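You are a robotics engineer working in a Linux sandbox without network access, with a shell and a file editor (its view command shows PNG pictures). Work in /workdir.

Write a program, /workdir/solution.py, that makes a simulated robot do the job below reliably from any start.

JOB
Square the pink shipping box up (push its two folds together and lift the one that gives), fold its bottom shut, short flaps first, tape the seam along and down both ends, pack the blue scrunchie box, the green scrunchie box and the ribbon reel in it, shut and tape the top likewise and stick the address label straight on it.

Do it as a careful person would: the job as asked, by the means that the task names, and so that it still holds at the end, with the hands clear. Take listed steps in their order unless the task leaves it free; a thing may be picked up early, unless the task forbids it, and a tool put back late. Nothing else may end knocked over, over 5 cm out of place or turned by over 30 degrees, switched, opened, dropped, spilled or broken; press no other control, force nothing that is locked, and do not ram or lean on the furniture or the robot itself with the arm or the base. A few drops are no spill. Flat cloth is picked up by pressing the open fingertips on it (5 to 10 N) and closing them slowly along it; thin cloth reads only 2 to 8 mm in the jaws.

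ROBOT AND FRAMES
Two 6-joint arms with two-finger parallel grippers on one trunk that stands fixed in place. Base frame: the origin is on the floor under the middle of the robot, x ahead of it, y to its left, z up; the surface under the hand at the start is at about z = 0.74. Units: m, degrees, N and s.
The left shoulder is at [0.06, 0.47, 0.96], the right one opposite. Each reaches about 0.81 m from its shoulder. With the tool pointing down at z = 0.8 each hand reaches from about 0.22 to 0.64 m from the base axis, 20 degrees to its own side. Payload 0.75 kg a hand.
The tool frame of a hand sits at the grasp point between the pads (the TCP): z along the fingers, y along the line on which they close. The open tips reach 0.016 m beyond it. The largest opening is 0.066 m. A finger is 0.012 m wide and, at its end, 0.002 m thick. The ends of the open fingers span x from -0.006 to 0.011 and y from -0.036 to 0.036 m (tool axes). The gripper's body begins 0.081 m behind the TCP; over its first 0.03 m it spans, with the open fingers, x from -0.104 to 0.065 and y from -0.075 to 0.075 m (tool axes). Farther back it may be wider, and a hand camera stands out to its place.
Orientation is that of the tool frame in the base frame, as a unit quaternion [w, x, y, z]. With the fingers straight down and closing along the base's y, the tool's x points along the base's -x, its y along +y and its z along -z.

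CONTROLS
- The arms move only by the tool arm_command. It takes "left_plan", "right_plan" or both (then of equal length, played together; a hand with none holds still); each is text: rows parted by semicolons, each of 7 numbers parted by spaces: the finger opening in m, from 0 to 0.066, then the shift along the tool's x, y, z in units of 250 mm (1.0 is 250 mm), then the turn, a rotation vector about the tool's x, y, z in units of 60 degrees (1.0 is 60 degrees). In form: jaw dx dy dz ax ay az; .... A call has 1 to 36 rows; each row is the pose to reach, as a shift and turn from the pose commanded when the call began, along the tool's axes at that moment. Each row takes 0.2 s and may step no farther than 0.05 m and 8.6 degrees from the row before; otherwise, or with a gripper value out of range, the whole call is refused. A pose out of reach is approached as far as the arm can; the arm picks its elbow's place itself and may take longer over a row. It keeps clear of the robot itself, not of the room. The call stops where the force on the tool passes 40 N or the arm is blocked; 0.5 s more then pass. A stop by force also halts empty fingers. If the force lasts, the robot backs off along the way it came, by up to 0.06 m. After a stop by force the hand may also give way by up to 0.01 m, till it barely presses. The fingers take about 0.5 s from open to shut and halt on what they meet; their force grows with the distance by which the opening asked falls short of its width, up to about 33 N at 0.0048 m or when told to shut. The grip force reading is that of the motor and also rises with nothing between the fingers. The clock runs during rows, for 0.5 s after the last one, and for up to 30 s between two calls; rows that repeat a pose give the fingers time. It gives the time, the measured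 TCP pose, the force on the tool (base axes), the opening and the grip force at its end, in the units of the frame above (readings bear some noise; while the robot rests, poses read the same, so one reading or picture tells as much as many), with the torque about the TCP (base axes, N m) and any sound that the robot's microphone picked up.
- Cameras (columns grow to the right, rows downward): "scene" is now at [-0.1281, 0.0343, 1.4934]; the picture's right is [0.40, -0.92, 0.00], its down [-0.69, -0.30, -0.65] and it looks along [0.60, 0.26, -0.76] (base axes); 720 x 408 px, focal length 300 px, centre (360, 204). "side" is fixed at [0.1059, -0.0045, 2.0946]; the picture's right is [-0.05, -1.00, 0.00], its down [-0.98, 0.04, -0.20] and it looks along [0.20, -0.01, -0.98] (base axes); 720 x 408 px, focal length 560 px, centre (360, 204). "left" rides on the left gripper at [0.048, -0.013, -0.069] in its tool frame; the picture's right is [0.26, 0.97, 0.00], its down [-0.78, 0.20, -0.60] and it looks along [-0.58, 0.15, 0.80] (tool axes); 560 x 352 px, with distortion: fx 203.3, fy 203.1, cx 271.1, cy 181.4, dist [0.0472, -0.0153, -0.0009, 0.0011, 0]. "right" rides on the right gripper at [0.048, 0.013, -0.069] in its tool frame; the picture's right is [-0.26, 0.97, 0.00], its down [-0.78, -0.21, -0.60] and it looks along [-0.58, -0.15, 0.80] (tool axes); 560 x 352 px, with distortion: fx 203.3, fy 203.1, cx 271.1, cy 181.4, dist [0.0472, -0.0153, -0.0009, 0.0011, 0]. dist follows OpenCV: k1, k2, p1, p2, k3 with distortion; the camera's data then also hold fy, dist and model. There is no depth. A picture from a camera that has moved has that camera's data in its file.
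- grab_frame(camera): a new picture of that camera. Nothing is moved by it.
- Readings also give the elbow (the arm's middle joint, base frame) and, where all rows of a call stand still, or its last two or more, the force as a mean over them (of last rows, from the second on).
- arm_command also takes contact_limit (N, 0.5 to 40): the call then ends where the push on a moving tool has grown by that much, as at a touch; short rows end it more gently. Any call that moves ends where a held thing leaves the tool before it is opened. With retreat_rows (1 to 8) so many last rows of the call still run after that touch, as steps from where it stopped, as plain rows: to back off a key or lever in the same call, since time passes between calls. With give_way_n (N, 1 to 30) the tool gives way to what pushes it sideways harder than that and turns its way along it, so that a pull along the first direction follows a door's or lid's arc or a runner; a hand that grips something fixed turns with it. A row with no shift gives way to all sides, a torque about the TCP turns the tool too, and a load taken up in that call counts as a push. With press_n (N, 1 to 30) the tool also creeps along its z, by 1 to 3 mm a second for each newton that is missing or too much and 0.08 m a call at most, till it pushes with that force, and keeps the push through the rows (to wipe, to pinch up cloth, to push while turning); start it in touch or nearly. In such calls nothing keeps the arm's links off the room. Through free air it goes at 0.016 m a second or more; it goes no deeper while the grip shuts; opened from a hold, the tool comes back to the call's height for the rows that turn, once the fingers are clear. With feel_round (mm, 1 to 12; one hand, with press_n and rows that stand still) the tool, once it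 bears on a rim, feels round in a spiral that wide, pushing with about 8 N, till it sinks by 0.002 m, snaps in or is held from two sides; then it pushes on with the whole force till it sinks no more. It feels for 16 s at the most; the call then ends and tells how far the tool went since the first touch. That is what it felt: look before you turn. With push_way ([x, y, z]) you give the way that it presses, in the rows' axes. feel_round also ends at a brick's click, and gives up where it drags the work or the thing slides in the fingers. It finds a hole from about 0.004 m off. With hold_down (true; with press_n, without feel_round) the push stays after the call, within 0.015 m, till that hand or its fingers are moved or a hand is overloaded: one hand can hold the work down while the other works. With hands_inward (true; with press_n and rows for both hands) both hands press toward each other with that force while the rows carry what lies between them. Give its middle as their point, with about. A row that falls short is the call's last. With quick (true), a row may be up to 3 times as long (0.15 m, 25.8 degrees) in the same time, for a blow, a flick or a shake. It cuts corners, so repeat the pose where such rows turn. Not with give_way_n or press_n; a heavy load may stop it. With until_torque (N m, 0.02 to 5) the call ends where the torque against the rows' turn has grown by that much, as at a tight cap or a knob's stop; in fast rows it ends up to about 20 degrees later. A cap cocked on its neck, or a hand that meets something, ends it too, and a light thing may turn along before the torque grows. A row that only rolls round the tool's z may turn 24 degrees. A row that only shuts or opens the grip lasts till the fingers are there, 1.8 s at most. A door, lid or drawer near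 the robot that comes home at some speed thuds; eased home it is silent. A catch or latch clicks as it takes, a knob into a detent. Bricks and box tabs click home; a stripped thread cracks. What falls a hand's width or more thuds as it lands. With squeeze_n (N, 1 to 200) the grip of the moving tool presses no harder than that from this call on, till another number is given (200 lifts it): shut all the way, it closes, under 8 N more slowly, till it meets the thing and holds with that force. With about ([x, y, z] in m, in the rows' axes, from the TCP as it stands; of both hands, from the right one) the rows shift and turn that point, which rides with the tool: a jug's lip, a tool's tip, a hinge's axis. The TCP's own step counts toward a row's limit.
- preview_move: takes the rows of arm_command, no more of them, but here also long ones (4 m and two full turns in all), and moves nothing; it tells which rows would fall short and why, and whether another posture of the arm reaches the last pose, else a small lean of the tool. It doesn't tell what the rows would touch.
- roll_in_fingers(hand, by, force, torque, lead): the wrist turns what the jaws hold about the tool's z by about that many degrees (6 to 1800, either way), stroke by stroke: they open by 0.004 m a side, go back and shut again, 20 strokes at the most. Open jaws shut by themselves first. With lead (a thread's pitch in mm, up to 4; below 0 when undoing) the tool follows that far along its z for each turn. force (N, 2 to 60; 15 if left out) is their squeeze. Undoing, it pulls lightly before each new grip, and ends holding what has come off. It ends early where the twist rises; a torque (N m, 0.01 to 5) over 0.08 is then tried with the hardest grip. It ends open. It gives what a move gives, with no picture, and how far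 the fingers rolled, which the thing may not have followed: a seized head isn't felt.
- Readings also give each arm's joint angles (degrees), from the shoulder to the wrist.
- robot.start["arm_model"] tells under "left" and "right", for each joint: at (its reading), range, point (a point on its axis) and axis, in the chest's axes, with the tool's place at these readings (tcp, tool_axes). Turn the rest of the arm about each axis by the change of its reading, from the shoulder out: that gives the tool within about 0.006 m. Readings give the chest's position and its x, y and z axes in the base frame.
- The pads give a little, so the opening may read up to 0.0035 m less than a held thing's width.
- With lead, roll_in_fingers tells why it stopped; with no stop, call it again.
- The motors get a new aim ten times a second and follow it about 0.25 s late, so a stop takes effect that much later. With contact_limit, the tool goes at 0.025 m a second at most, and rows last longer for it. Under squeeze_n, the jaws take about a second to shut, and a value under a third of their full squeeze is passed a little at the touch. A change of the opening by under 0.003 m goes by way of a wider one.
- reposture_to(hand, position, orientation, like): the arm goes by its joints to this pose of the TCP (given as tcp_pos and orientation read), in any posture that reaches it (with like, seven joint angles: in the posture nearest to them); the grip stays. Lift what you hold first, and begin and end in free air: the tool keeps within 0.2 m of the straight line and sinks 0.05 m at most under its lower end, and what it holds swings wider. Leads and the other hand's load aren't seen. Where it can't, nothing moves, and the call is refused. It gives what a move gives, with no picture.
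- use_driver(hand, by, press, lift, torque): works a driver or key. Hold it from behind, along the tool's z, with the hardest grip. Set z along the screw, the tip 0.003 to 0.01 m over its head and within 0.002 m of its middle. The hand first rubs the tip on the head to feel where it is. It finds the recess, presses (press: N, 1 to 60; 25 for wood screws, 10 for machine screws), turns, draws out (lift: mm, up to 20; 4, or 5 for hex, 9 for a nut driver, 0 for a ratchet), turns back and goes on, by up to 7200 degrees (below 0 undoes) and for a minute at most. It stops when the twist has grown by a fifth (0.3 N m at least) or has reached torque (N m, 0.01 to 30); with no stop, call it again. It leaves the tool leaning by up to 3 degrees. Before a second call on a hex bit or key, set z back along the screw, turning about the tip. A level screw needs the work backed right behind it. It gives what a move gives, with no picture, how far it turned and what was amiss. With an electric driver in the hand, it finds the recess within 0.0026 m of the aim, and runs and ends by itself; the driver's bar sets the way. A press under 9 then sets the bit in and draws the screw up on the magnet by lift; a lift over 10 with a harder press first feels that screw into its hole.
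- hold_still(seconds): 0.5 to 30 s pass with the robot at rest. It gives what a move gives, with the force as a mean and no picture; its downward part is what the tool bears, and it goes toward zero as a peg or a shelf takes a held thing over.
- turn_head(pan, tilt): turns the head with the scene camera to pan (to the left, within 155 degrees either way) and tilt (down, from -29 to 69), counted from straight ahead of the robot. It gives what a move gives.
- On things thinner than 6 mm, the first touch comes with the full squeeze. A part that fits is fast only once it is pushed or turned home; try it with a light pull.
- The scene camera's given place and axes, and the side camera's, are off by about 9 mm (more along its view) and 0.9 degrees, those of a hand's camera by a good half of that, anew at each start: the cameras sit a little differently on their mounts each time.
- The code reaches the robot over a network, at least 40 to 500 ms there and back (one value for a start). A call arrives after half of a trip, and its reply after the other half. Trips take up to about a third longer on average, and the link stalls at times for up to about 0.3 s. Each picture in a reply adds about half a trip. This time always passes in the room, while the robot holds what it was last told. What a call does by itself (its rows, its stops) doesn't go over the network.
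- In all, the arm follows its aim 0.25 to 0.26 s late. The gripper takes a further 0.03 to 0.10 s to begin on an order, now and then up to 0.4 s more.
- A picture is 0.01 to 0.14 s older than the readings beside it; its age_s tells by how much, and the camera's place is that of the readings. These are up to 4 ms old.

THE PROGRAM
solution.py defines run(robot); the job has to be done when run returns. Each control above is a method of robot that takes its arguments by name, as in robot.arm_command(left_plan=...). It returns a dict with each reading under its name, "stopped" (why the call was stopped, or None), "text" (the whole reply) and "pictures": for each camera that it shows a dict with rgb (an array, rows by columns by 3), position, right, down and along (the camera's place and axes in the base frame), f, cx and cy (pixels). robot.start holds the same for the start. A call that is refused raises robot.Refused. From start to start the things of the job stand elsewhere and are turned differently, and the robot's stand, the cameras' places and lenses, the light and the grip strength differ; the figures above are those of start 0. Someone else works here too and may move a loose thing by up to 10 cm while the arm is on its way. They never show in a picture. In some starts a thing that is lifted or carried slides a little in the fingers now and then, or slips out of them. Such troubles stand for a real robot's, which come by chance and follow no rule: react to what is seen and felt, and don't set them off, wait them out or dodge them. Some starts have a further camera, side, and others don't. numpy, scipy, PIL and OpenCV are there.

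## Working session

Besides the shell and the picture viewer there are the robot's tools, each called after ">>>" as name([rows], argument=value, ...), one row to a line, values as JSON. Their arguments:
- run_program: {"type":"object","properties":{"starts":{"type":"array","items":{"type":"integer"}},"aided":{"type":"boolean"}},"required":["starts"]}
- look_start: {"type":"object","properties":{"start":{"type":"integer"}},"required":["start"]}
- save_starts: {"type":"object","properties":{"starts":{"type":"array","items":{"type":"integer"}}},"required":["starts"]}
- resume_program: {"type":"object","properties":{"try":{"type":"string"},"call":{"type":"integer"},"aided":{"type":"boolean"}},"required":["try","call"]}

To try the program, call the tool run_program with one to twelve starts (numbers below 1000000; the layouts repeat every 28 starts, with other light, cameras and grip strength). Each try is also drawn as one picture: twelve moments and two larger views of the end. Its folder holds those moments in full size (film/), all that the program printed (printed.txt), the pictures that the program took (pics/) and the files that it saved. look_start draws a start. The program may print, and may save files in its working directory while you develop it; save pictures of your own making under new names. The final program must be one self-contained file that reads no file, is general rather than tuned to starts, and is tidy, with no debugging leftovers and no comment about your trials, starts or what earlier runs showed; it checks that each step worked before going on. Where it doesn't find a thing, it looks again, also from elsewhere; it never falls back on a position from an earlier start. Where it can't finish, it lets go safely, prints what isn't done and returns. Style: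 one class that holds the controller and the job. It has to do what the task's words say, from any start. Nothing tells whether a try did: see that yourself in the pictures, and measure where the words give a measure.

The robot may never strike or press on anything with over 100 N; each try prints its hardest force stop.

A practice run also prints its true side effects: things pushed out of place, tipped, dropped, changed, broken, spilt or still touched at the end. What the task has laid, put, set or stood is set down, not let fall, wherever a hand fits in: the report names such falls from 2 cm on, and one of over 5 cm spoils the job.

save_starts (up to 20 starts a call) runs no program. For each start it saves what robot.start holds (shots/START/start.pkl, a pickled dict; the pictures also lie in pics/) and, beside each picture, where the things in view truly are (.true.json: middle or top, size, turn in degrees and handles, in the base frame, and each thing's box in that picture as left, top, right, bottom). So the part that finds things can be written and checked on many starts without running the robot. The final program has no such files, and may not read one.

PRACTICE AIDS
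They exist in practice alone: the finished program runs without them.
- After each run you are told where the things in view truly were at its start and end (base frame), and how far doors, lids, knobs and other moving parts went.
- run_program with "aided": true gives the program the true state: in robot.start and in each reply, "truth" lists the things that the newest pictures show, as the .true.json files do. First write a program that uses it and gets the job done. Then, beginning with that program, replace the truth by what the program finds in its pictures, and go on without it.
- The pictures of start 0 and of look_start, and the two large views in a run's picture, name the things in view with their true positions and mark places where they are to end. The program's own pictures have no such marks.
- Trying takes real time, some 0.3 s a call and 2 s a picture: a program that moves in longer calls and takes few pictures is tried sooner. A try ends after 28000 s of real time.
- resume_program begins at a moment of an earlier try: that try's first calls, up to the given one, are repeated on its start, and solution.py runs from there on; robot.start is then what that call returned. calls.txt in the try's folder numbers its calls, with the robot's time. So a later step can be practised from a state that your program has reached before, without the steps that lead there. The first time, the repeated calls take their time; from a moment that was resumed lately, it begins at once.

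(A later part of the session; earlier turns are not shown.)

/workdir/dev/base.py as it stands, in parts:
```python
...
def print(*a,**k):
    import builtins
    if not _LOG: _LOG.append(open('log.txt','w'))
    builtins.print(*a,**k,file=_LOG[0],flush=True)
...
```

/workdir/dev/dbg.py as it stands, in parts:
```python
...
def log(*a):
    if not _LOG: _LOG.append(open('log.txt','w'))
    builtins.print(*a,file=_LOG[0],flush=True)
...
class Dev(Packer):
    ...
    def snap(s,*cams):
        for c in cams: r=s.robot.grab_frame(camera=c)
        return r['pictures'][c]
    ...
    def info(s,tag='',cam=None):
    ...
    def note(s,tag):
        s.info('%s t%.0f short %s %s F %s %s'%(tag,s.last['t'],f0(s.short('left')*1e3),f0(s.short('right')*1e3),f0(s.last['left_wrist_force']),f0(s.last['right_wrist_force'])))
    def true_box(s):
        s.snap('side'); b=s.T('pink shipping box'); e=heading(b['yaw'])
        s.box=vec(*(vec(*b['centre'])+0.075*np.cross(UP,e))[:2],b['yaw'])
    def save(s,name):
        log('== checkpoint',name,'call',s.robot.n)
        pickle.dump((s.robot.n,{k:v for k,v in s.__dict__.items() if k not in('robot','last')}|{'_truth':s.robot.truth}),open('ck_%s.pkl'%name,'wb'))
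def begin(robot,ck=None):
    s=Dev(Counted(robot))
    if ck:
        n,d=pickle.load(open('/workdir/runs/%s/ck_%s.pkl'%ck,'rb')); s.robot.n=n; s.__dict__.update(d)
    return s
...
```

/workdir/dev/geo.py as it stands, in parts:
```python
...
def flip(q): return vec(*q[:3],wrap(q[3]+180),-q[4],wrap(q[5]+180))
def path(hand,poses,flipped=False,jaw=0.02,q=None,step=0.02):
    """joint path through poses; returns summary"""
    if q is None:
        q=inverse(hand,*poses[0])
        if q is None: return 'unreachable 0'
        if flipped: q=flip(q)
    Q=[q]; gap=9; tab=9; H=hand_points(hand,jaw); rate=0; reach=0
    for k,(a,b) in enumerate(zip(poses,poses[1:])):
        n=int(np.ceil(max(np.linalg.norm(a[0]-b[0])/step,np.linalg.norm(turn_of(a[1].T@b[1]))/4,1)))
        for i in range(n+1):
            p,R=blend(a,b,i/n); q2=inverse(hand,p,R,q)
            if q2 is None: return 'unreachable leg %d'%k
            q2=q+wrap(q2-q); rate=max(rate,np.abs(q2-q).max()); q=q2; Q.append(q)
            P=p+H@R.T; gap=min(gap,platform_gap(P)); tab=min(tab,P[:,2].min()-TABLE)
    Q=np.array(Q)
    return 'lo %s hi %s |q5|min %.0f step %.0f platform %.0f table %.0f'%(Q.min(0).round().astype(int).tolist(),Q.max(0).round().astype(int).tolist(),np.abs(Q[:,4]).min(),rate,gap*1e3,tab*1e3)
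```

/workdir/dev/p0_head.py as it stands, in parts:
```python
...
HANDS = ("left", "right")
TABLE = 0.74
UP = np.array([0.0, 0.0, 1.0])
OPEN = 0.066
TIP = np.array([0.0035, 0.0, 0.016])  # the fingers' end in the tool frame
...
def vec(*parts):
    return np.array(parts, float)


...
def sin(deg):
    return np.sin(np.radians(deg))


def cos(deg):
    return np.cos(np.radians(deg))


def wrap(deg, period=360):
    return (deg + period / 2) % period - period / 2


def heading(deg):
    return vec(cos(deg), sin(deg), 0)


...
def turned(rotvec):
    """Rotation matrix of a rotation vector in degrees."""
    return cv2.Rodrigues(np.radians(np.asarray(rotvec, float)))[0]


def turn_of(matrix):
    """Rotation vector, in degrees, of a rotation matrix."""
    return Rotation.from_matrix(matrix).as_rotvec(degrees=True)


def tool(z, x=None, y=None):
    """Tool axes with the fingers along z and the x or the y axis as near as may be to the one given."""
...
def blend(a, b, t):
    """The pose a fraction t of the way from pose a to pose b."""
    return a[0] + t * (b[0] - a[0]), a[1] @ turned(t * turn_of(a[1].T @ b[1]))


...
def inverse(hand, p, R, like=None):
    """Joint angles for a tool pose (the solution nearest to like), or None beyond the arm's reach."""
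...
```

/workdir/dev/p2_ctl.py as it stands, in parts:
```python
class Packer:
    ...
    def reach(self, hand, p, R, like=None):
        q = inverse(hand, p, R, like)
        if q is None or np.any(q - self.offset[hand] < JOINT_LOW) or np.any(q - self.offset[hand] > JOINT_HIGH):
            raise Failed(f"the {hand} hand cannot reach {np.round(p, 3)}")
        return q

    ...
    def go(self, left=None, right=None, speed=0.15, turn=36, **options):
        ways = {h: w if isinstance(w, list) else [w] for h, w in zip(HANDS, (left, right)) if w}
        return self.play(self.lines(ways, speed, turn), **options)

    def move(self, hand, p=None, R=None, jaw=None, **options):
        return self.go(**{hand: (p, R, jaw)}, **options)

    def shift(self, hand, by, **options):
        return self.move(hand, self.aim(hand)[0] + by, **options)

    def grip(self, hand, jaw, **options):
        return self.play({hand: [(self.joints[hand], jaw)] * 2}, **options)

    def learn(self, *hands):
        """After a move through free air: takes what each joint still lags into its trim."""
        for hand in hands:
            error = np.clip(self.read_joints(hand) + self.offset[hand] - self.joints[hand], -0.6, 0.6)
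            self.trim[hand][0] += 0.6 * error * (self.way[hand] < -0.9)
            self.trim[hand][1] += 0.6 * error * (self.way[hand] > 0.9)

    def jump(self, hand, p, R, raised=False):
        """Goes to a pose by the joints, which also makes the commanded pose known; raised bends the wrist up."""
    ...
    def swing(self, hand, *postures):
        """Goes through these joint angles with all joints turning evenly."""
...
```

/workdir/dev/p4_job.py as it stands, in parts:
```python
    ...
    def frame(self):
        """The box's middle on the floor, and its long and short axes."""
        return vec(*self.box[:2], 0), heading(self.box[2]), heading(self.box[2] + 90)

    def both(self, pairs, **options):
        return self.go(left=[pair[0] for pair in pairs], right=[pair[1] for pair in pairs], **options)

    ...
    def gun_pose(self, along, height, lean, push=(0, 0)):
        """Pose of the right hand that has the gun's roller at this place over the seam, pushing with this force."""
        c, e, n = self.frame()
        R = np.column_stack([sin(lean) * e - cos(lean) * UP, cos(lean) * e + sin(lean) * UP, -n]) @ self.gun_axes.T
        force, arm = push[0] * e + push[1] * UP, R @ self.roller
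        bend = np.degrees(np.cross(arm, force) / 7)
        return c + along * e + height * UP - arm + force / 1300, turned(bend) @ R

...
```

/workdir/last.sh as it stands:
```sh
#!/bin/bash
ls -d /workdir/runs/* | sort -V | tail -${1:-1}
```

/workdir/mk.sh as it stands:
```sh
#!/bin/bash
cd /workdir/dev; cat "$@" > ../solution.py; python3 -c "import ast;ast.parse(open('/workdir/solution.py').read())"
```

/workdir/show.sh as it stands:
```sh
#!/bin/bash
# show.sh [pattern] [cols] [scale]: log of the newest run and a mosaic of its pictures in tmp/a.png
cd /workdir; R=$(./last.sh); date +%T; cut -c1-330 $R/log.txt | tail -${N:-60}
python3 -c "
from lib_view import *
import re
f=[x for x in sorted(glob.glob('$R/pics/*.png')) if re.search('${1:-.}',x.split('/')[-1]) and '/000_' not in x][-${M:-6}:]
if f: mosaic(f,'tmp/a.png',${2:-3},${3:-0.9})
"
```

```bash
cd /workdir/dev; python3 - <<'EOF'
import re
s=open('geo.py').read()
s=s.replace("""p,R=blend(a,b,i/n); q2=inverse(hand,p,R,q)
            if q2 is None: return 'unreachable leg %d'%k
""","""p,R=blend(a,b,i/n); q2=inverse(hand,p,R)
            if q2 is None: return 'unreachable leg %d'%k
            q2=min(q2,flip(q2),key=lambda o:np.linalg.norm(wrap(o-q)))
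""")
open('geo.py','w').write(s)
EOF
cat > t4.py <<'EOF'
exec(open('p0_head.py').read()); exec(open('geo.py').read())
def pinch(s,c,yaw,roll,phi,gap):
    e,n=heading(yaw),heading(yaw+90)
    d=-UP*cos(roll)+n*sin(roll)
    R=tool(s*e*cos(phi)+d*sin(phi),x=d)
    return c-s*e*(0.1055+0.0055*abs(sin(phi))+gap)-R@TIP,R
for yawm,yaw1,c1,p0,p1 in ((-85,-85,(.38,-.06),28,-40),(-90,-62,(.37,-.08),28,-38),(-70,-62,(.37,-.08),28,-38),(-70,-70,(.37,-.12),28,-38)):
  print(yawm,yaw1,c1,p0,p1)
  c0=vec(.353,-.147,.8545)
  for s,h in((1,'left'),(-1,'right')):
    cm=vec(.36,-.1,.91)
    P=[pinch(s,c0,-63,0,p0,.03),pinch(s,c0,-63,0,p0,0),pinch(s,c0+0.03*UP,-63,0,p0,0)]
    for r in np.linspace(0,180,10): P.append(pinch(s,cm,yawm,r,(p0 if r<90 else -p1)*cos(r),0))
    P+=[pinch(s,vec(*c1,.80),yaw1,180,p1,0),pinch(s,vec(*c1,.80),yaw1,180,p1,0.03)]
    for f in(True,): print('  ',h,f,path(h,P,f,jaw=.066))
EOF
python3 t4.py
```

```text
-85 -85 (0.38, -0.06) 28 -40
   left True lo [37, 20, 99, -110, -70, -135] hi [66, 36, 122, 8, -19, 55] |q5|min 19 step 20 platform 25 table 43
   right True lo [4, 10, 97, -125, -91, -138] hi [21, 36, 136, -76, -49, 48] |q5|min 49 step 5 platform 92 table 43
-90 -62 (0.37, -0.08) 28 -38
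   left True lo [36, 22, 94, -109, -72, -177] hi [66, 38, 127, 8, -19, 59] |q5|min 19 step 20 platform 4 table 37
   right True lo [4, 7, 89, -127, -88, -132] hi [18, 44, 142, -69, -54, 46] |q5|min 54 step 6 platform 76 table 37
-70 -62 (0.37, -0.08) 28 -38
   left True lo [46, 15, 112, -85, -67, -177] hi [66, 31, 127, 13, -11, 28] |q5|min 11 step 21 platform 4 table 37
   right True lo [4, 22, 87, -128, -102, -132] hi [18, 44, 118, -93, -71, 51] |q5|min 71 step 5 platform 142 table 37
-70 -70 (0.37, -0.12) 28 -38
   left True lo [46, 15, 111, -85, -67, -161] hi [66, 34, 126, 13, -11, 28] |q5|min 11 step 14 platform 25 table 37
   right True lo [4, 22, 87, -128, -102, -138] hi [15, 42, 118, -93, -66, 51] |q5|min 66 step 5 platform 142 table 37
```

```bash
cd /workdir/dev
cat > e23.py <<'EOF'
def pinch(side,c,yaw,roll,gap):
    e,n=heading(yaw),heading(yaw+90)
    d=-UP*cos(roll)+n*sin(roll)
    phi=(28 if roll<90 else 40)*cos(roll)
    R=tool(side*e*cos(phi)+d*sin(phi),x=d)
    return c-side*e*(0.1055+0.0055*abs(sin(phi))+gap)-R@TIP,R,OPEN
def run(robot):
    s=begin(robot,('046_start3','h')); s.verbose=True
    s.shift('left',0.06*UP)
    p,R=s.gun_home; v=heading(11+90)
    lifted=s.reach('right',p+0.12*UP,turned(-20*v)@R,vec(0,0,0,0,-1e6,0))
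    above=s.reach('right',*s.gun_pose(0.1335,0.97,8))
    s.swing('right',above,vec(lifted[0],*above[1:]),lifted)
    s.go(right=[(p+0.02*UP,R),(p+0.001*UP,)],speed=0.06)
    s.info('down','side')
    s.carried['right']=None
    s.grip('right',0.05)
    s.go(right=[(p-0.05*R[:,2],),(p-0.06*R[:,2]+0.1*UP,turned(-15*v)@R)])
    s.true_box(); s.info('back'); s.save('a')
    c,e,n=s.frame(); c[2]=0.9145-0.065; yaw=s.box[2]
    P=lambda c,yaw,roll,gap:[pinch(k,c,yaw,roll,gap) for k in(1,-1)]
    for h,q in zip(HANDS,P(c+0.04*UP,yaw,0,0.05)): s.jump(h,*q[:2],raised=True)
    s.both([P(c,yaw,0,0.03),P(c,yaw,0,0.01)],speed=0.08); s.learn(*HANDS)
    s.both([P(c,yaw,0,-0.009)],speed=0.03); s.note('pinched'); s.save('b')
    s.both([P(c+0.03*UP,yaw,0,-0.009)],speed=0.06); s.note('lifted')
    m=vec(.36,-.12,.92)
    s.both([P(m,-80,0,-0.009)],speed=0.08); s.note('up')
    s.both([P(m,-80,r,-0.009) for r in range(10,91,10)],speed=0.08,turn=30); s.note('90'); s.snap('scene')
    s.both([P(m,-80,r,-0.009) for r in range(100,181,10)],speed=0.08,turn=30); s.note('180')
    g=vec(.335,-.06,TABLE+0.065)
    s.both([P(g+0.025*UP,-90,180,-0.009)],speed=0.08); s.note('over'); s.snap('scene')
    s.both([P(g-0.002*UP,-90,180,-0.009)],speed=0.03); s.note('down')
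    s.both([P(g,-90,180,0.02),P(g+0.08*UP,-90,180,0.06)],speed=0.06); s.note('free'); s.snap('scene'); s.true_box(); log(s.box); s.save('c')
EOF
../mk.sh p0_head.py p2_ctl.py p4_job.py dbg.py e23.py; python3 dry.py 046_start3 h | tail
```

```text
dry ok, t 40
```

>>> resume_program(try="046_start3", call=148, aided=true)

```text
start 3: the program ran to its end; ended at 313 s after 23 calls; force stops 2, the hardest at 46 N; side effects: none; picture: runs/047_start3/film.png
truly, at the start (base frame, m): pink shipping box middle [0.402, 0.024, 0.742], turned -85.0 degrees; scrunchie box middle [0.341, 0.204, 0.757], turned -80.0 degrees; pink shipping box inside top [0.36, 0.02, 0.818], turned -85.0 degrees; scrunchie box middle [0.426, 0.267, 0.757], turned -85.0 degrees; ribbon reel middle [0.524, 0.184, 0.753], turned -153.0 degrees; address label middle [0.596, 0.204, 0.816], turned -77.0 degrees; pink shipping box left bottom flap middle [0.317, 0.047, 0.748], turned to 0.0 degrees (shut 90.0, open 0.0); pink shipping box front bottom flap middle [0.316, 0.017, 0.742], turned to 0.0 degrees (shut 90.0, open 0.0); pink shipping box back bottom flap middle [0.328, -0.133, 0.751], turned to 0.0 degrees (shut 90.0, open 0.0); pink shipping box left wall middle [0.399, 0.054, 0.748], turned to 2.0 degrees (shut 90.0, open 0.0); pink shipping box back wall middle [0.414, -0.126, 0.751], turned to 178.0 degrees (shut 90.0, open 0.0); pink shipping box left top flap middle [0.481, 0.06, 0.748], turned to 0.0 degrees (shut 90.0, open 0.0); pink shipping box front top flap middle [0.488, 0.031, 0.742], turned to 0.0 degrees (shut 90.0, open 0.0); pink shipping box back top flap middle [0.5, -0.119, 0.751], turned to 0.0 degrees (shut 90.0, open 0.0); label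 feeder middle [0.647, 0.216, 0.777], turned -77.0 degrees; yellow rag middle [0.543, 0.608, 0.863], its own corners [[0.454, 0.68, 0.863], [0.472, 0.523, 0.863], [0.628, 0.538, 0.866], [0.611, 0.694, 0.863]], 100% lying open
truly, at the end (base frame, m): pink shipping box middle [0.426, -0.061, 0.79], turned -93.0 degrees; scrunchie box middle [0.338, 0.217, 0.757], turned -80.0 degrees; pink shipping box inside top [0.35, -0.057, 0.748], turned -93.0 degrees; scrunchie box middle [0.426, 0.267, 0.757], turned -85.0 degrees; ribbon reel middle [0.524, 0.184, 0.753], turned -153.0 degrees; address label middle [0.596, 0.204, 0.816], turned -77.0 degrees; pink shipping box right top flap middle [0.344, -0.168, 0.872], turned to -1.1 degrees (shut 90.0, open 0.0); pink shipping box left top flap middle [0.355, 0.047, 0.872], turned to -0.6 degrees (shut 90.0, open 0.0); pink shipping box right wall middle [0.344, -0.167, 0.79], turned to 87.4 degrees (shut 90.0, open 0.0); pink shipping box left wall middle [0.355, 0.046, 0.79], turned to 87.4 degrees (shut 90.0, open 0.0); pink shipping box right bottom flap middle [0.344, -0.129, 0.746], turned to 89.8 degrees (shut 90.0, open 0.0); pink shipping box left bottom flap middle [0.355, 0.008, 0.746], turned to 89.8 degrees (shut 90.0, open 0.0); pink shipping box back top flap middle [0.272, -0.06, 0.876], turned to -0.8 degrees (shut 90.0, open 0.0); pink shipping box front top flap middle [0.426, -0.061, 0.876], turned to 0.9 degrees (shut 90.0, open 0.0); pink shipping box back wall middle [0.273, -0.06, 0.79], turned to 92.6 degrees (shut 90.0, open 0.0); pink shipping box back bottom flap middle [0.311, -0.062, 0.742], turned to 90.1 degrees (shut 90.0, open 0.0)
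truly, parts that move: pink shipping box left bottom flap turns from 90 (shut) to 0 (open) degrees: 0 at the start, 0 to 90 on the way, 89.8 at the end; pink shipping box front bottom flap turns from 90 (shut) to 0 (open) degrees: 0 at the start, 0 to 90.2 on the way, 90.1 at the end; pink shipping box back bottom flap turns from 90 (shut) to 0 (open) degrees: 0 at the start, 0 to 90.3 on the way, 90.1 at the end; pink shipping box left wall turns from 90 (shut) to 0 (open) degrees: 2 at the start, 2 to 87.5 on the way, 87.4 at the end; pink shipping box back wall turns from 90 (shut) to 0 (open) degrees: 178 at the start, 92.5 to 178 on the way, 92.6 at the end; pink shipping box left top flap turns from 90 (shut) to 0 (open) degrees: 0 at the start, -0.6 to 0 on the way, -0.6 at the end; pink shipping box front top flap turns from 90 (shut) to 0 (open) degrees: 0 at the start, 0 to 3.1 on the way, 0.9 at the end; pink shipping box back top flap turns from 90 (shut) to 0 (open) degrees: 0 at the start, -3.7 to 0.5 on the way, -0.8 at the end
```

```bash
cd /workdir; ./show.sh scene 3 0.9 | sed 's/Bb=.*Rb=[0-9.]*//' | cut -c1-200
```

```text
15:05:22
#149 t265 l [0.396 -0.098 0.973] e [1.1 1.0 1.4] [-0.0 -0.2 0.1] F [-15 17 -4] w0.0 q [50 54 31 38 72 -65]
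#150 t270 r [0.487 -0.498 1.077] e [0.4 -0.7 -3.7] [-0.6 0.7 -0.1] F [1 -0 2] w21.8 q [1 -15 119 -20 24 -122]
#151 t275 r [0.405 -0.440 0.886] e [-1.6 1.6 -5.2] [-0.4 0.6 0.7] F [3 1 3] w21.8 q [1 -3 155 -24 -29 13]
#152 t278 r [0.405 -0.440 0.767] e [-0.3 -1.6 -0.0] [-0.0 -0.2 0.3] F [-6 -2 5] w21.8 q [3 20 146 -18 -23 7]
    down BOX [0.285 -0.182 0.864] yaw -63.0 tilt 90 red tape gun [0.449, -0.414, 0.77] yaw 11.0 tilt 1  Bt=0.5 Ft=1.2 Lt=-0.6 Lw=87.5
#154 t280 r [0.405 -0.440 0.767] e [0.2 -0.7 -0.5] [0.1 -0.3 0.3] F [-7 -2 5] w49.8 q [3 20 146 -18 -23 7]
#155 t282 r [0.371 -0.447 0.915] e [1.5 0.8 -1.2] [-0.0 0.3 0.1] F [9 -1 -1] w49.8 q [-0 -19 156 -61 -13 50]
    back BOX [0.285 -0.182 0.864] yaw -63.0 tilt 90 red tape gun [0.449, -0.413, 0.769] yaw 11.0 tilt 0  Bt=0.5 Ft=1.2 Lt=-0.6 Lw=87.5
== checkpoint a call 156
#157 t285 l [0.274 0.004 0.900] e [5.4 -2.7 16.8] [-1.9 -1.1 0.3] F [3 -4 4] w0.0 q [67 17 122 6 -23 -6]
#158 t287 r [0.429 -0.300 0.900] e [0.3 -0.9 -0.7] [-0.2 0.4 -0.4] F [-11 0 1] w49.8 q [3 33 95 -130 -92 47]
#159 t289 l [0.293 -0.032 0.860] e [0.2 -0.1 0.6] [0.2 -0.0 -0.1] F [-3 8 2] w65.7 q [67 30 114 5 -25 -5]
#159 t289 r [0.411 -0.264 0.860] e [0.0 -1.9 -0.1] [-0.6 -0.1 0.2] F [12 1 -5] w65.8 q [8 36 100 -127 -84 43]
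#160 t291 l [0.301 -0.049 0.860] e [-0.7 5.1 1.0] [0.6 0.2 -0.0] F [-1 0 1] w65.7 q [67 31 110 5 -22 -5]
#160 t291 r [0.402 -0.247 0.860] e [9.7 -19.5 0.9] [-1.0 -1.8 -1.1] F [-1 -3 1] w65.9 q [8 35 101 -126 -82 42]
   >> stopped in row 4 (left hand): the force on the tool passed its limit at 40 N (the readings are from after the stop); the commanded pose is now the measured one
    pinched t291 short [0 1 1] [0 -0 1] F [-1 0 1] [-1 -3 1] BOX [0.278 -0.193 0.864] yaw -61.0 tilt 90 red tape gun [0.449, -0.413, 0.769] yaw 11.0 tilt 0  Bt=-0.8 Ft=0.9 Lt=-0.6 Lw=87.5
== checkpoint b call 160
#161 t293 l [0.301 -0.049 0.890] e [-2.3 8.7 -18.7] [2.6 0.9 -0.1] F [-4 14 -9] w65.7 q [67 28 110 6 -18 -7]
#161 t293 r [0.402 -0.247 0.890] e [6.4 -14.5 -1.1] [-0.3 -1.3 -1.0] F [12 -14 -4] w66.0 q [8 31 102 -126 -84 45]
    lifted t293 short [-2 9 -19] [6 -15 -1] F [-4 14 -9] [12 -14 -4] BOX [0.275 -0.188 0.883] yaw -61.0 tilt 90 red tape gun [0.449, -0.413, 0.769] yaw 11.0 tilt 0  Bt=-0.8 Ft=0.9 Lt=-0.6 Lw=87.5
#162 t294 l [0.341 -0.010 0.931] e [2.5 11.0 -18.0] [2.6 -0.3 0.6] F [-5 16 -8] w65.7 q [51 23 109 -74 -26 54]
#162 t294 r [0.379 -0.230 0.931] e [6.8 -14.6 -3.2] [-0.9 -1.0 -0.8] F [13 -16 -2] w65.8 q [10 16 118 -115 -72 50]
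    up t294 short [2 11 -18] [7 -15 -3] F [-5 16 -8] [13 -16 -2] BOX [0.279 -0.136 0.923] yaw -78.0 tilt 90 red tape gun [0.449, -0.413, 0.769] yaw 11.0 tilt 0  Bt=-0.8 Ft=0.9 Lt=-0.6 Lw=87.5
#163 t299 l [0.337 -0.010 0.920] e [12.5 12.4 -3.6] [0.2 0.6 2.0] F [-10 31 8] w65.8 q [49 34 115 -36 -64 -73]
#163 t299 r [0.376 -0.231 0.920] e [10.2 -14.9 -4.5] [-0.3 1.2 -2.8] F [-4 -25 0] w66.0 q [6 33 120 -95 -93 -60]
    90 t299 short [13 12 -4] [10 -15 -4] F [-10 31 8] [-4 -25 0] BOX [0.351 -0.124 0.828] yaw -81.0 tilt 3 red tape gun [0.449, -0.413, 0.769] yaw 11.0 tilt 0  Bt=-0.8 Ft=0.9 Lt=-0.6 Lw=87.4
#165 t304 l [0.340 -0.007 0.928] e [9.2 11.5 -11.3] [1.7 -0.5 -0.2] F [6 8 -6] w65.5 q [52 22 102 -118 -24 -83]
#165 t304 r [0.380 -0.233 0.928] e [6.1 -15.9 -5.2] [-1.3 -0.4 -0.8] F [14 -16 -2] w65.8 q [13 12 116 -126 -65 -118]
    180 t304 short [9 11 -11] [6 -16 -5] F [6 8 -6] [14 -16 -2] BOX [0.453 -0.109 0.888] yaw -83.0 tilt 89 red tape gun [0.449, -0.413, 0.769] yaw 11.0 tilt 0  Bt=-0.8 Ft=0.9 Lt=-0.6 Lw=87.4
#166 t307 l [0.335 0.055 0.838] e [7.6 12.6 -10.6] [1.6 -1.0 0.2] F [1 14 3] w65.5 q [43 29 114 -92 -33 -127]
#166 t307 r [0.335 -0.175 0.838] e [3.1 -12.8 -7.9] [-1.1 -0.1 -0.4] F [4 -18 4] w65.8 q [27 20 130 -96 -44 -138]
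    over t307 short [8 13 -11] [3 -13 -8] F [1 14 3] [4 -18 4] BOX [0.426 -0.062 0.798] yaw -93.0 tilt 89 red tape gun [0.449, -0.413, 0.769] yaw 11.0 tilt 0  Bt=-0.8 Ft=0.9 Lt=-0.6 Lw=87.4
#168 t309 l [0.335 0.055 0.811] e [7.7 13.6 3.5] [0.7 -0.8 0.1] F [-1 2 -2] w65.5 q [43 31 114 -88 -34 -132]
#168 t309 r [0.335 -0.175 0.811] e [3.0 -13.5 2.2] [-0.7 -0.3 -0.4] F [1 1 -2] w65.8 q [27 24 131 -92 -44 -144]
   >> stopped in row 5 (right hand): the force on the tool passed its limit at 46 N (the readings are from after the stop); the commanded pose is now the measured one
    down t309 short [-0 1 -0] [-1 -0 0] F [-1 2 -2] [1 1 -2] BOX [0.426 -0.061 0.790] yaw -93.0 tilt 90  Bt=-0.8 Ft=0.9 Lt=-0.6 Rt=-1.1 Lw=87.4
#169 t312 l [0.335 0.124 0.893] e [-0.4 -0.5 1.8] [-0.2 -0.2 -0.2] F [7 -6 -5] w65.5 q [36 14 122 -103 -40 -118]
#169 t312 r [0.335 -0.244 0.893] e [-2.1 1.5 1.9] [-0.4 -0.2 0.1] F [-1 1 -7] w65.8 q [17 6 134 -112 -52 -126]
    free t312 short [-0 -1 2] [-2 2 2] F [7 -6 -5] [-1 1 -7] BOX [0.426 -0.061 0.790] yaw -93.0 tilt 90  Bt=-0.8 Ft=0.9 Lt=-0.6 Rt=-1.1 Lw=87.4
[ 5.00897215e-01 -6.49251967e-02 -9.30000000e+01]
== checkpoint c call 171
```

View /workdir/tmp/a.png

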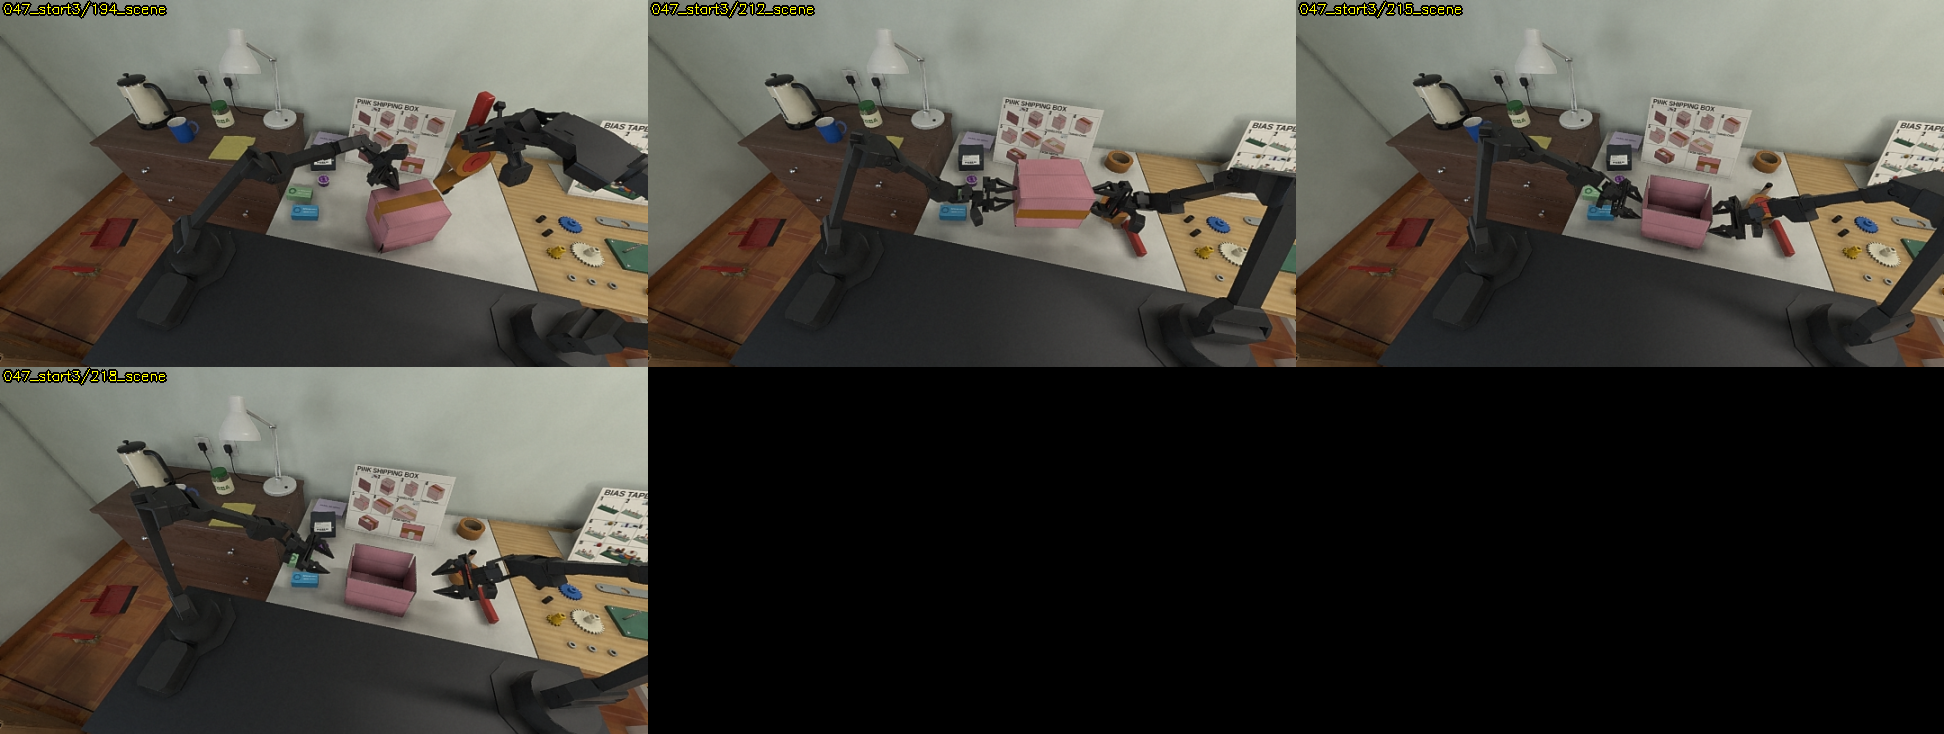

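```bash
cd /workdir/dev
cat > e24.py <<'EOF'
def lean_to(m,lean): return tool(-UP*cos(lean)-m*sin(lean),x=m)
def run(robot):
    s=begin(robot,('047_start3','c')); s.verbose=True
    def rep(tag):
        s.snap('side'); log('  ',tag,[(t['name'][:6],t['centre'],t['yaw'],t['tilt']) for t in s.robot.truth if t['name'] in('scrunchie box','ribbon reel','pink shipping box')])
    s.box=vec(.3495,-.0605,-91.7); c,e,n=s.frame()
    s.shift('right',vec(0,-0.06,0.05))
    s.shift('left',vec(0,0.04,0.08))
    first=True
    for at,m,lean,off,h,spot,tilt,floor in ((vec(.338,.217,0),heading(100),30,.023,.034,(.04,.034),15,.748),(vec(.426,.267,0),heading(95),30,.023,.034,(-.028,.034),-7,.748),(vec(.524,.184,0),heading(140),15,0,.027,(0,.02),0,.782)):
        R=lean_to(m,lean); tip=at-off*m+(TABLE+h-0.014)*UP; p=tip-R@TIP
        if first: s.jump('left',p+0.12*UP,R); first=False
        else: s.move('left',p+0.12*UP,R)
        s.go(left=[(p+0.04*UP,R,OPEN)]); s.learn('left'); s.snap('left')
        s.move('left',p,speed=0.06); s.grip('left',0)
        B=turned(tilt*-n); Rp=B@lean_to(-n,lean)
        B=B if (Rp[:,2]@e)*tilt>=0 else turned(tilt*n); Rp=B@lean_to(-n,lean)
        q=c+spot[0]*e+spot[1]*n+(floor+h-0.014+0.026*abs(sin(tilt))+0.003)*UP-Rp@TIP
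        hi=q.copy(); hi[2]=0.97
        Rh=turned(turn_of(B)*0+15*np.cross(e,UP)*1)@Rp
        Rh=Rh if Rh[:,2]@e>Rp[:,2]@e else turned(-15*np.cross(e,UP))@Rp
        s.go(left=[(p+0.05*UP,),(vec(p[0],p[1],0.97),),(hi,Rh)],speed=0.12); s.snap('left')
        s.go(left=[(vec(q[0],q[1],0.9),Rp)],speed=0.06); s.learn('left')
        s.go(left=[(q+0.02*UP,)],speed=0.05)
        s.go(left=[(q,)],speed=0.03); rep('down'); s.snap('scene')
        s.grip('left',0.061); rep('open')
        s.go(left=[(vec(q[0],q[1],0.9),),(hi,Rh),(hi+vec(0.02,0.15,0),)],speed=0.08); rep('out')
    s.snap('scene'); s.save('a')
EOF
../mk.sh p0_head.py p2_ctl.py p4_job.py dbg.py e24.py; python3 dry.py 047_start3 c | tail; cut -c1-150 ../tmp/log.txt | grep '^#'
```

```text
dry ok, t 68
#172 t1 r [0.335 -0.304 0.943] e [3.8 0.4 11.8] [0.2 -2.2 0.2] F [0 0 0] w66.0 q [4 -4 132 -124 -65 -120]
#173 t2 l [0.335 0.164 0.973] e [3.2 -0.5 17.0] [-1.2 -2.1 0.3] F [0 0 0] w66.0 q [30 -1 120 -119 -49 -101]
#174 t4 l [0.341 0.199 0.896] e [0.8 -0.9 1.5] [-0.4 0.2 0.4] F [0 0 0] w66.0 q [34 5 124 37 37 -75]
#175 t5 l [0.341 0.199 0.816] e [1.3 -0.8 1.3] [-0.3 -0.2 0.0] F [0 0 0] w66.0 q [34 16 128 57 26 -99]
#177 t7 l [0.341 0.199 0.776] e [1.2 -0.9 1.1] [-0.2 -0.2 -0.0] F [0 0 0] w66.0 q [34 24 128 71 23 -115]
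#178 t8 l [0.341 0.199 0.776] e [1.2 -0.9 1.1] [-0.2 -0.2 -0.0] F [0 0 0] w0.0 q [34 24 128 71 23 -115]
#179 t13 l [0.377 -0.097 0.970] e [2.1 -1.6 11.0] [-1.0 -0.7 0.2] F [0 0 0] w0.0 q [66 37 60 -23 45 82]
#181 t14 l [0.377 -0.097 0.900] e [2.6 -2.1 11.4] [-0.9 -0.9 -0.1] F [0 0 0] w0.0 q [68 50 47 -27 59 78]
#182 t17 l [0.377 -0.097 0.813] e [1.0 -1.4 3.9] [-0.5 -0.2 0.1] F [0 0 0] w0.0 q [68 56 53 -31 48 85]
#183 t18 l [0.377 -0.097 0.793] e [1.0 -1.5 3.8] [-0.5 -0.2 0.1] F [0 0 0] w0.0 q [68 58 53 -32 46 86]
#186 t19 l [0.377 -0.097 0.793] e [1.0 -1.5 3.8] [-0.5 -0.2 0.1] F [0 0 0] w61.0 q [68 58 53 -32 46 86]
#188 t24 l [0.397 0.053 0.970] e [1.2 0.5 24.4] [-2.2 -1.7 0.1] F [0 0 0] w61.0 q [55 12 98 -18 27 72]
#190 t27 l [0.428 0.249 0.896] e [1.8 0.1 0.4] [-0.1 0.0 0.1] F [0 0 0] w61.0 q [19 15 109 36 50 -90]
#191 t28 l [0.428 0.249 0.816] e [0.7 0.6 -0.7] [-0.1 0.1 0.2] F [0 0 0] w66.0 q [19 25 113 45 39 -103]
#193 t29 l [0.428 0.249 0.776] e [0.5 0.1 0.0] [-0.1 0.0 0.1] F [0 0 0] w66.0 q [20 31 113 51 35 -110]
#194 t30 l [0.428 0.249 0.776] e [0.5 0.1 0.0] [-0.1 0.0 0.1] F [0 0 0] w0.0 q [20 31 113 51 35 -110]
#195 t35 l [0.379 -0.035 0.970] e [1.1 -0.7 5.0] [-0.6 -0.4 0.3] F [0 0 0] w0.0 q [66 37 57 -27 67 72]
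#197 t37 l [0.379 -0.035 0.900] e [1.2 -0.9 5.6] [-0.4 -0.4 0.0] F [0 0 0] w0.0 q [68 51 45 -33 78 68]
#198 t40 l [0.379 -0.035 0.810] e [0.6 -0.8 2.0] [-0.4 -0.2 0.2] F [0 0 0] w0.0 q [68 57 51 -34 68 75]
#199 t41 l [0.379 -0.035 0.790] e [0.6 -0.9 2.0] [-0.3 -0.2 0.2] F [0 0 0] w0.0 q [68 59 52 -35 66 77]
#202 t42 l [0.379 -0.035 0.790] e [0.6 -0.9 2.0] [-0.3 -0.2 0.2] F [0 0 0] w61.0 q [68 59 52 -35 66 77]
#204 t47 l [0.399 0.115 0.970] e [0.7 0.4 21.3] [-2.0 -1.7 -0.1] F [0 0 0] w61.0 q [55 11 96 -27 49 67]
#206 t49 l [0.523 0.184 0.889] e [1.0 0.2 0.6] [-0.0 -0.1 0.0] F [0 0 0] w61.0 q [32 33 76 1 56 -11]
#207 t50 l [0.523 0.184 0.809] e [1.2 0.1 0.5] [-0.1 -0.2 0.0] F [0 0 0] w66.0 q [32 40 81 2 45 -12]
#209 t51 l [0.523 0.184 0.769] e [0.4 0.1 0.2] [-0.0 -0.1 0.0] F [0 0 0] w66.0 q [32 44 82 2 40 -12]
#210 t52 l [0.523 0.184 0.769] e [0.4 0.1 0.2] [-0.0 -0.1 0.0] F [0 0 0] w0.0 q [32 44 82 2 40 -12]
#211 t57 l [0.369 -0.061 0.970] e [0.2 -0.6 2.1] [-0.4 -0.0 0.2] F [0 0 0] w0.0 q [63 43 45 -8 72 63]
#213 t59 l [0.369 -0.061 0.900] e [0.3 -0.4 2.8] [-0.3 -0.1 0.0] F [0 0 0] w0.0 q [65 61 21 -15 91 61]
#214 t61 l [0.369 -0.061 0.834] e [0.2 -0.3 1.1] [-0.2 -0.1 0.3] F [0 0 0] w0.0 q [65 61 35 -15 78 65]
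#215 t62 l [0.369 -0.061 0.814] e [0.2 -0.4 1.2] [-0.2 -0.1 0.3] F [0 0 0] w0.0 q [65 62 36 -15 75 65]
#218 t63 l [0.369 -0.061 0.814] e [0.2 -0.4 1.2] [-0.2 -0.1 0.3] F [0 0 0] w61.0 q [65 62 36 -15 75 65]
#220 t68 l [0.389 0.089 0.970] e [0.0 0.5 22.4] [-2.0 -1.7 0.0] F [0 0 0] w61.0 q [51 14 88 -4 55 51]
```

```bash
cd /workdir/dev; sed -i 's/heading(140),15,0,.027,(0,.02),0,.782/heading(140),28,0,.027,(0,.028),4,.782/' e24.py; ../mk.sh p0_head.py p2_ctl.py p4_job.py dbg.py e24.py; python3 dry.py 047_start3 c | tail; grep '^#21[1-5]' ../tmp/log.txt | cut -c1-150
```

```text
dry ok, t 68
#211 t57 l [0.373 -0.060 0.970] e [0.4 -0.7 2.1] [-0.4 -0.1 0.2] F [0 0 0] w0.0 q [66 36 61 -22 56 75]
#213 t59 l [0.373 -0.060 0.900] e [0.5 -0.6 2.8] [-0.3 -0.2 -0.0] F [0 0 0] w0.0 q [68 48 49 -27 68 73]
#214 t60 l [0.373 -0.060 0.836] e [0.2 -0.3 1.2] [-0.2 -0.0 0.2] F [0 0 0] w0.0 q [68 52 54 -29 60 77]
#215 t62 l [0.373 -0.060 0.816] e [0.2 -0.4 1.2] [-0.2 -0.0 0.2] F [0 0 0] w0.0 q [68 54 55 -30 58 79]
```

>>> resume_program(try="047_start3", call=171, aided=true)

```text
start 3: the program ran to its end; ended at 403 s after 51 calls; force stops 2, the hardest at 46 N; side effects: none; picture: runs/048_start3/film.png
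truly, at the start (base frame, m): pink shipping box middle [0.402, 0.024, 0.742], turned -85.0 degrees; scrunchie box middle [0.341, 0.204, 0.757], turned -80.0 degrees; pink shipping box inside top [0.36, 0.02, 0.818], turned -85.0 degrees; scrunchie box middle [0.426, 0.267, 0.757], turned -85.0 degrees; ribbon reel middle [0.524, 0.184, 0.753], turned -153.0 degrees; address label middle [0.596, 0.204, 0.816], turned -77.0 degrees; pink shipping box left bottom flap middle [0.317, 0.047, 0.748], turned to 0.0 degrees (shut 90.0, open 0.0); pink shipping box front bottom flap middle [0.316, 0.017, 0.742], turned to 0.0 degrees (shut 90.0, open 0.0); pink shipping box back bottom flap middle [0.328, -0.133, 0.751], turned to 0.0 degrees (shut 90.0, open 0.0); pink shipping box left wall middle [0.399, 0.054, 0.748], turned to 2.0 degrees (shut 90.0, open 0.0); pink shipping box back wall middle [0.414, -0.126, 0.751], turned to 178.0 degrees (shut 90.0, open 0.0); pink shipping box left top flap middle [0.481, 0.06, 0.748], turned to 0.0 degrees (shut 90.0, open 0.0); pink shipping box front top flap middle [0.488, 0.031, 0.742], turned to 0.0 degrees (shut 90.0, open 0.0); pink shipping box back top flap middle [0.5, -0.119, 0.751], turned to 0.0 degrees (shut 90.0, open 0.0); label feeder middle [0.647, 0.216, 0.777], turned -77.0 degrees; yellow rag middle [0.543, 0.608, 0.863], its own corners [[0.454, 0.68, 0.863], [0.472, 0.523, 0.863], [0.628, 0.538, 0.866], [0.611, 0.694, 0.863]], 100% lying open
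truly, at the end (base frame, m): pink shipping box middle [0.421, -0.057, 0.79], turned -92.0 degrees; scrunchie box middle [0.352, -0.104, 0.764], turned 0.0 degrees; pink shipping box inside top [0.344, -0.055, 0.748], turned -92.0 degrees; scrunchie box middle [0.358, -0.03, 0.764], turned -1.0 degrees; ribbon reel middle [0.376, -0.062, 0.794], turned -116.0 degrees; address label middle [0.596, 0.204, 0.816], turned -77.0 degrees; pink shipping box left top flap middle [0.347, 0.049, 0.872], turned to -0.6 degrees (shut 90.0, open 0.0); pink shipping box right top flap middle [0.341, -0.166, 0.872], turned to -1.1 degrees (shut 90.0, open 0.0); pink shipping box front top flap middle [0.42, -0.057, 0.876], turned to 0.9 degrees (shut 90.0, open 0.0); pink shipping box left wall middle [0.347, 0.049, 0.79], turned to 87.4 degrees (shut 90.0, open 0.0); pink shipping box right wall middle [0.341, -0.165, 0.79], turned to 87.4 degrees (shut 90.0, open 0.0); pink shipping box back top flap middle [0.266, -0.059, 0.876], turned to -1.5 degrees (shut 90.0, open 0.0); pink shipping box left bottom flap middle [0.348, 0.011, 0.745], turned to 89.8 degrees (shut 90.0, open 0.0); red tape gun middle [0.449, -0.413, 0.769], turned 11.0 degrees; pink shipping box back wall middle [0.267, -0.059, 0.79], turned to 92.6 degrees (shut 90.0, open 0.0); pink shipping box right bottom flap middle [0.341, -0.127, 0.745], turned to 89.8 degrees (shut 90.0, open 0.0)
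truly, parts that move: pink shipping box left bottom flap turns from 90 (shut) to 0 (open) degrees: 0 at the start, 0 to 90 on the way, 89.8 at the end; pink shipping box front bottom flap turns from 90 (shut) to 0 (open) degrees: 0 at the start, 0 to 90.2 on the way, 90.1 at the end; pink shipping box back bottom flap turns from 90 (shut) to 0 (open) degrees: 0 at the start, 0 to 90.3 on the way, 90 at the end; pink shipping box left wall turns from 90 (shut) to 0 (open) degrees: 2 at the start, 2 to 87.5 on the way, 87.4 at the end; pink shipping box back wall turns from 90 (shut) to 0 (open) degrees: 178 at the start, 92.5 to 178 on the way, 92.6 at the end; pink shipping box left top flap turns from 90 (shut) to 0 (open) degrees: 0 at the start, -0.6 to 0 on the way, -0.6 at the end; pink shipping box front top flap turns from 90 (shut) to 0 (open) degrees: 0 at the start, 0 to 3.1 on the way, 0.9 at the end; pink shipping box back top flap turns from 90 (shut) to 0 (open) degrees: 0 at the start, -3.7 to 0.5 on the way, -1.5 at the end
```

```bash
cd /workdir; M=10 ./show.sh 'scene|left' 4 0.7 | cut -c1-260 | sed 's/ q \[.*//'
```

```text
15:15:12
#172 t314 r [0.335 -0.304 0.943] e [-0.4 2.2 0.8] [-0.5 0.3 0.1] F [-1 1 -7] w65.8
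#173 t316 l [0.335 0.164 0.973] e [-1.6 0.7 -1.7] [0.3 0.0 0.3] F [-0 -0 -6] w65.5
#174 t320 l [0.341 0.199 0.896] e [2.5 -0.5 1.3] [-0.1 -0.3 0.3] F [0 -0 3] w65.5
#175 t321 l [0.341 0.199 0.816] e [0.2 -0.6 2.2] [-0.1 -0.2 -0.3] F [2 -0 4] w65.5
#177 t323 l [0.341 0.199 0.776] e [0.7 -0.0 2.3] [0.0 -0.1 0.0] F [0 1 4] w65.5
#178 t325 l [0.341 0.199 0.776] e [0.8 -0.2 1.5] [0.1 -0.1 0.3] F [-2 2 4] w49.7
#179 t330 l [0.377 -0.097 0.970] e [2.0 2.8 -0.9] [0.0 0.0 0.0] F [-6 15 -2] w49.7
#181 t333 l [0.377 -0.097 0.900] e [2.3 2.0 -0.1] [0.0 -0.1 -0.2] F [-6 19 -1] w49.7
#182 t336 l [0.377 -0.097 0.813] e [-1.0 -0.1 -0.8] [0.2 0.0 -0.0] F [2 -4 3] w49.7
#183 t337 l [0.377 -0.097 0.793] e [-0.8 -0.2 0.9] [0.2 0.0 0.0] F [0 -0 4] w49.7
   down [('pink s', [0.425, -0.061, 0.793], -93.0, 91), ('scrunc', [0.355, -0.102, 0.772], -2.0, 14), ('scrunc', [0.426, 0.267, 0.757], -85.0, 0), ('ribbon', [0.524, 0.184, 0.753], -153.0, 0)]
#186 t339 l [0.377 -0.097 0.793] e [-0.7 -0.7 0.4] [0.0 -0.1 -0.0] F [-1 6 3] w60.7
   open [('pink s', [0.424, -0.061, 0.793], -93.0, 91), ('scrunc', [0.355, -0.104, 0.766], -1.0, 1), ('scrunc', [0.426, 0.267, 0.757], -85.0, 0), ('ribbon', [0.524, 0.184, 0.753], -153.0, 0)]
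#188 t345 l [0.397 0.053 0.970] e [-1.1 -2.0 2.3] [-0.2 -0.0 0.1] F [6 -11 -1] w60.6
   out [('pink s', [0.421, -0.057, 0.79], -92.0, 90), ('scrunc', [0.352, -0.102, 0.764], 0.0, 0), ('scrunc', [0.426, 0.267, 0.757], -85.0, 0), ('ribbon', [0.524, 0.184, 0.753], -153.0, 0)]
#190 t349 l [0.428 0.249 0.896] e [-0.3 -0.2 -1.0] [0.1 0.5 0.0] F [-9 2 0] w60.6
#191 t350 l [0.428 0.249 0.816] e [1.3 0.2 -1.3] [-0.0 0.1 0.2] F [2 -1 4] w65.7
#193 t352 l [0.428 0.249 0.776] e [0.7 0.4 0.9] [-0.2 0.1 0.1] F [0 0 3] w65.7
#194 t354 l [0.428 0.249 0.776] e [0.8 0.7 0.3] [0.0 0.1 0.2] F [-2 2 6] w49.7
#195 t360 l [0.379 -0.035 0.970] e [0.3 -0.1 1.4] [-0.2 -0.2 -0.1] F [-5 14 -4] w49.7
#197 t362 l [0.379 -0.035 0.900] e [-0.2 1.4 2.6] [-0.2 0.0 0.1] F [-7 20 -2] w49.7
#198 t365 l [0.379 -0.035 0.810] e [-0.6 1.3 -1.5] [0.6 0.2 0.1] F [1 -3 4] w49.7
#199 t367 l [0.379 -0.035 0.790] e [-0.6 1.3 -1.1] [0.4 -0.0 -0.1] F [2 -3 3] w49.7
   down [('pink s', [0.421, -0.057, 0.79], -92.0, 90), ('scrunc', [0.352, -0.102, 0.764], 0.0, 0), ('scrunc', [0.358, -0.031, 0.768], -2.0, 8), ('ribbon', [0.524, 0.184, 0.753], -153.0, 0)]
#202 t369 l [0.379 -0.035 0.790] e [-0.5 1.7 -1.3] [0.5 -0.0 -0.0] F [-5 11 0] w60.6
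   open [('pink s', [0.421, -0.057, 0.79], -92.0, 90), ('scrunc', [0.352, -0.104, 0.764], 0.0, 0), ('scrunc', [0.358, -0.03, 0.764], -1.0, 7), ('ribbon', [0.524, 0.184, 0.753], -153.0, 0)]
#204 t375 l [0.399 0.115 0.970] e [-0.2 -0.6 0.6] [-0.2 0.2 -0.1] F [6 -11 1] w60.6
   out [('pink s', [0.421, -0.057, 0.79], -92.0, 90), ('scrunc', [0.352, -0.104, 0.764], 0.0, 0), ('scrunc', [0.358, -0.03, 0.764], -1.0, 7), ('ribbon', [0.524, 0.184, 0.753], -153.0, 0)]
#206 t378 l [0.521 0.187 0.889] e [-1.0 -1.7 0.6] [0.1 -0.1 -0.1] F [-11 7 -0] w60.6
#207 t379 l [0.521 0.187 0.809] e [-2.1 1.2 -1.0] [0.4 0.4 0.1] F [2 -2 4] w65.7
#209 t381 l [0.521 0.187 0.769] e [-2.8 1.7 -4.1] [0.2 0.7 0.1] F [-9 4 5] w65.7
#210 t382 l [0.521 0.187 0.769] e [-0.7 0.3 -3.5] [-0.1 0.1 -0.2] F [-3 2 4] w52.3
#211 t388 l [0.373 -0.060 0.970] e [0.8 -0.3 -0.4] [0.2 -0.1 -0.2] F [-6 14 -3] w52.3
#213 t390 l [0.373 -0.060 0.900] e [0.7 0.2 0.4] [0.4 -0.2 -0.4] F [-7 17 -2] w52.3
#214 t392 l [0.373 -0.060 0.836] e [-1.0 -0.7 0.8] [0.0 -0.0 0.1] F [1 -4 4] w52.3
#215 t394 l [0.373 -0.060 0.816] e [-1.0 -0.7 0.4] [0.2 -0.1 0.2] F [1 -4 4] w52.3
   down [('pink s', [0.421, -0.057, 0.79], -92.0, 90), ('scrunc', [0.352, -0.104, 0.764], 0.0, 0), ('scrunc', [0.358, -0.03, 0.764], -1.0, 7), ('ribbon', [0.376, -0.062, 0.804], -116.0, 4)]
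#218 t396 l [0.373 -0.060 0.816] e [-1.8 -0.8 -2.2] [0.1 0.0 -0.0] F [1 -2 3] w61.4
   open [('pink s', [0.421, -0.057, 0.79], -92.0, 90), ('scrunc', [0.352, -0.104, 0.764], 0.0, 0), ('scrunc', [0.358, -0.03, 0.764], -1.0, 7), ('ribbon', [0.376, -0.062, 0.794], -116.0, 1)]
#220 t402 l [0.393 0.090 0.970] e [-1.6 -1.9 2.7] [-0.5 0.4 0.2] F [7 -10 0] w61.4
   out [('pink s', [0.421, -0.057, 0.79], -92.0, 90), ('scrunc', [0.352, -0.104, 0.764], 0.0, 0), ('scrunc', [0.358, -0.03, 0.764], -1.0, 7), ('ribbon', [0.376, -0.062, 0.794], -116.0, 1)]
== checkpoint a call 222
```

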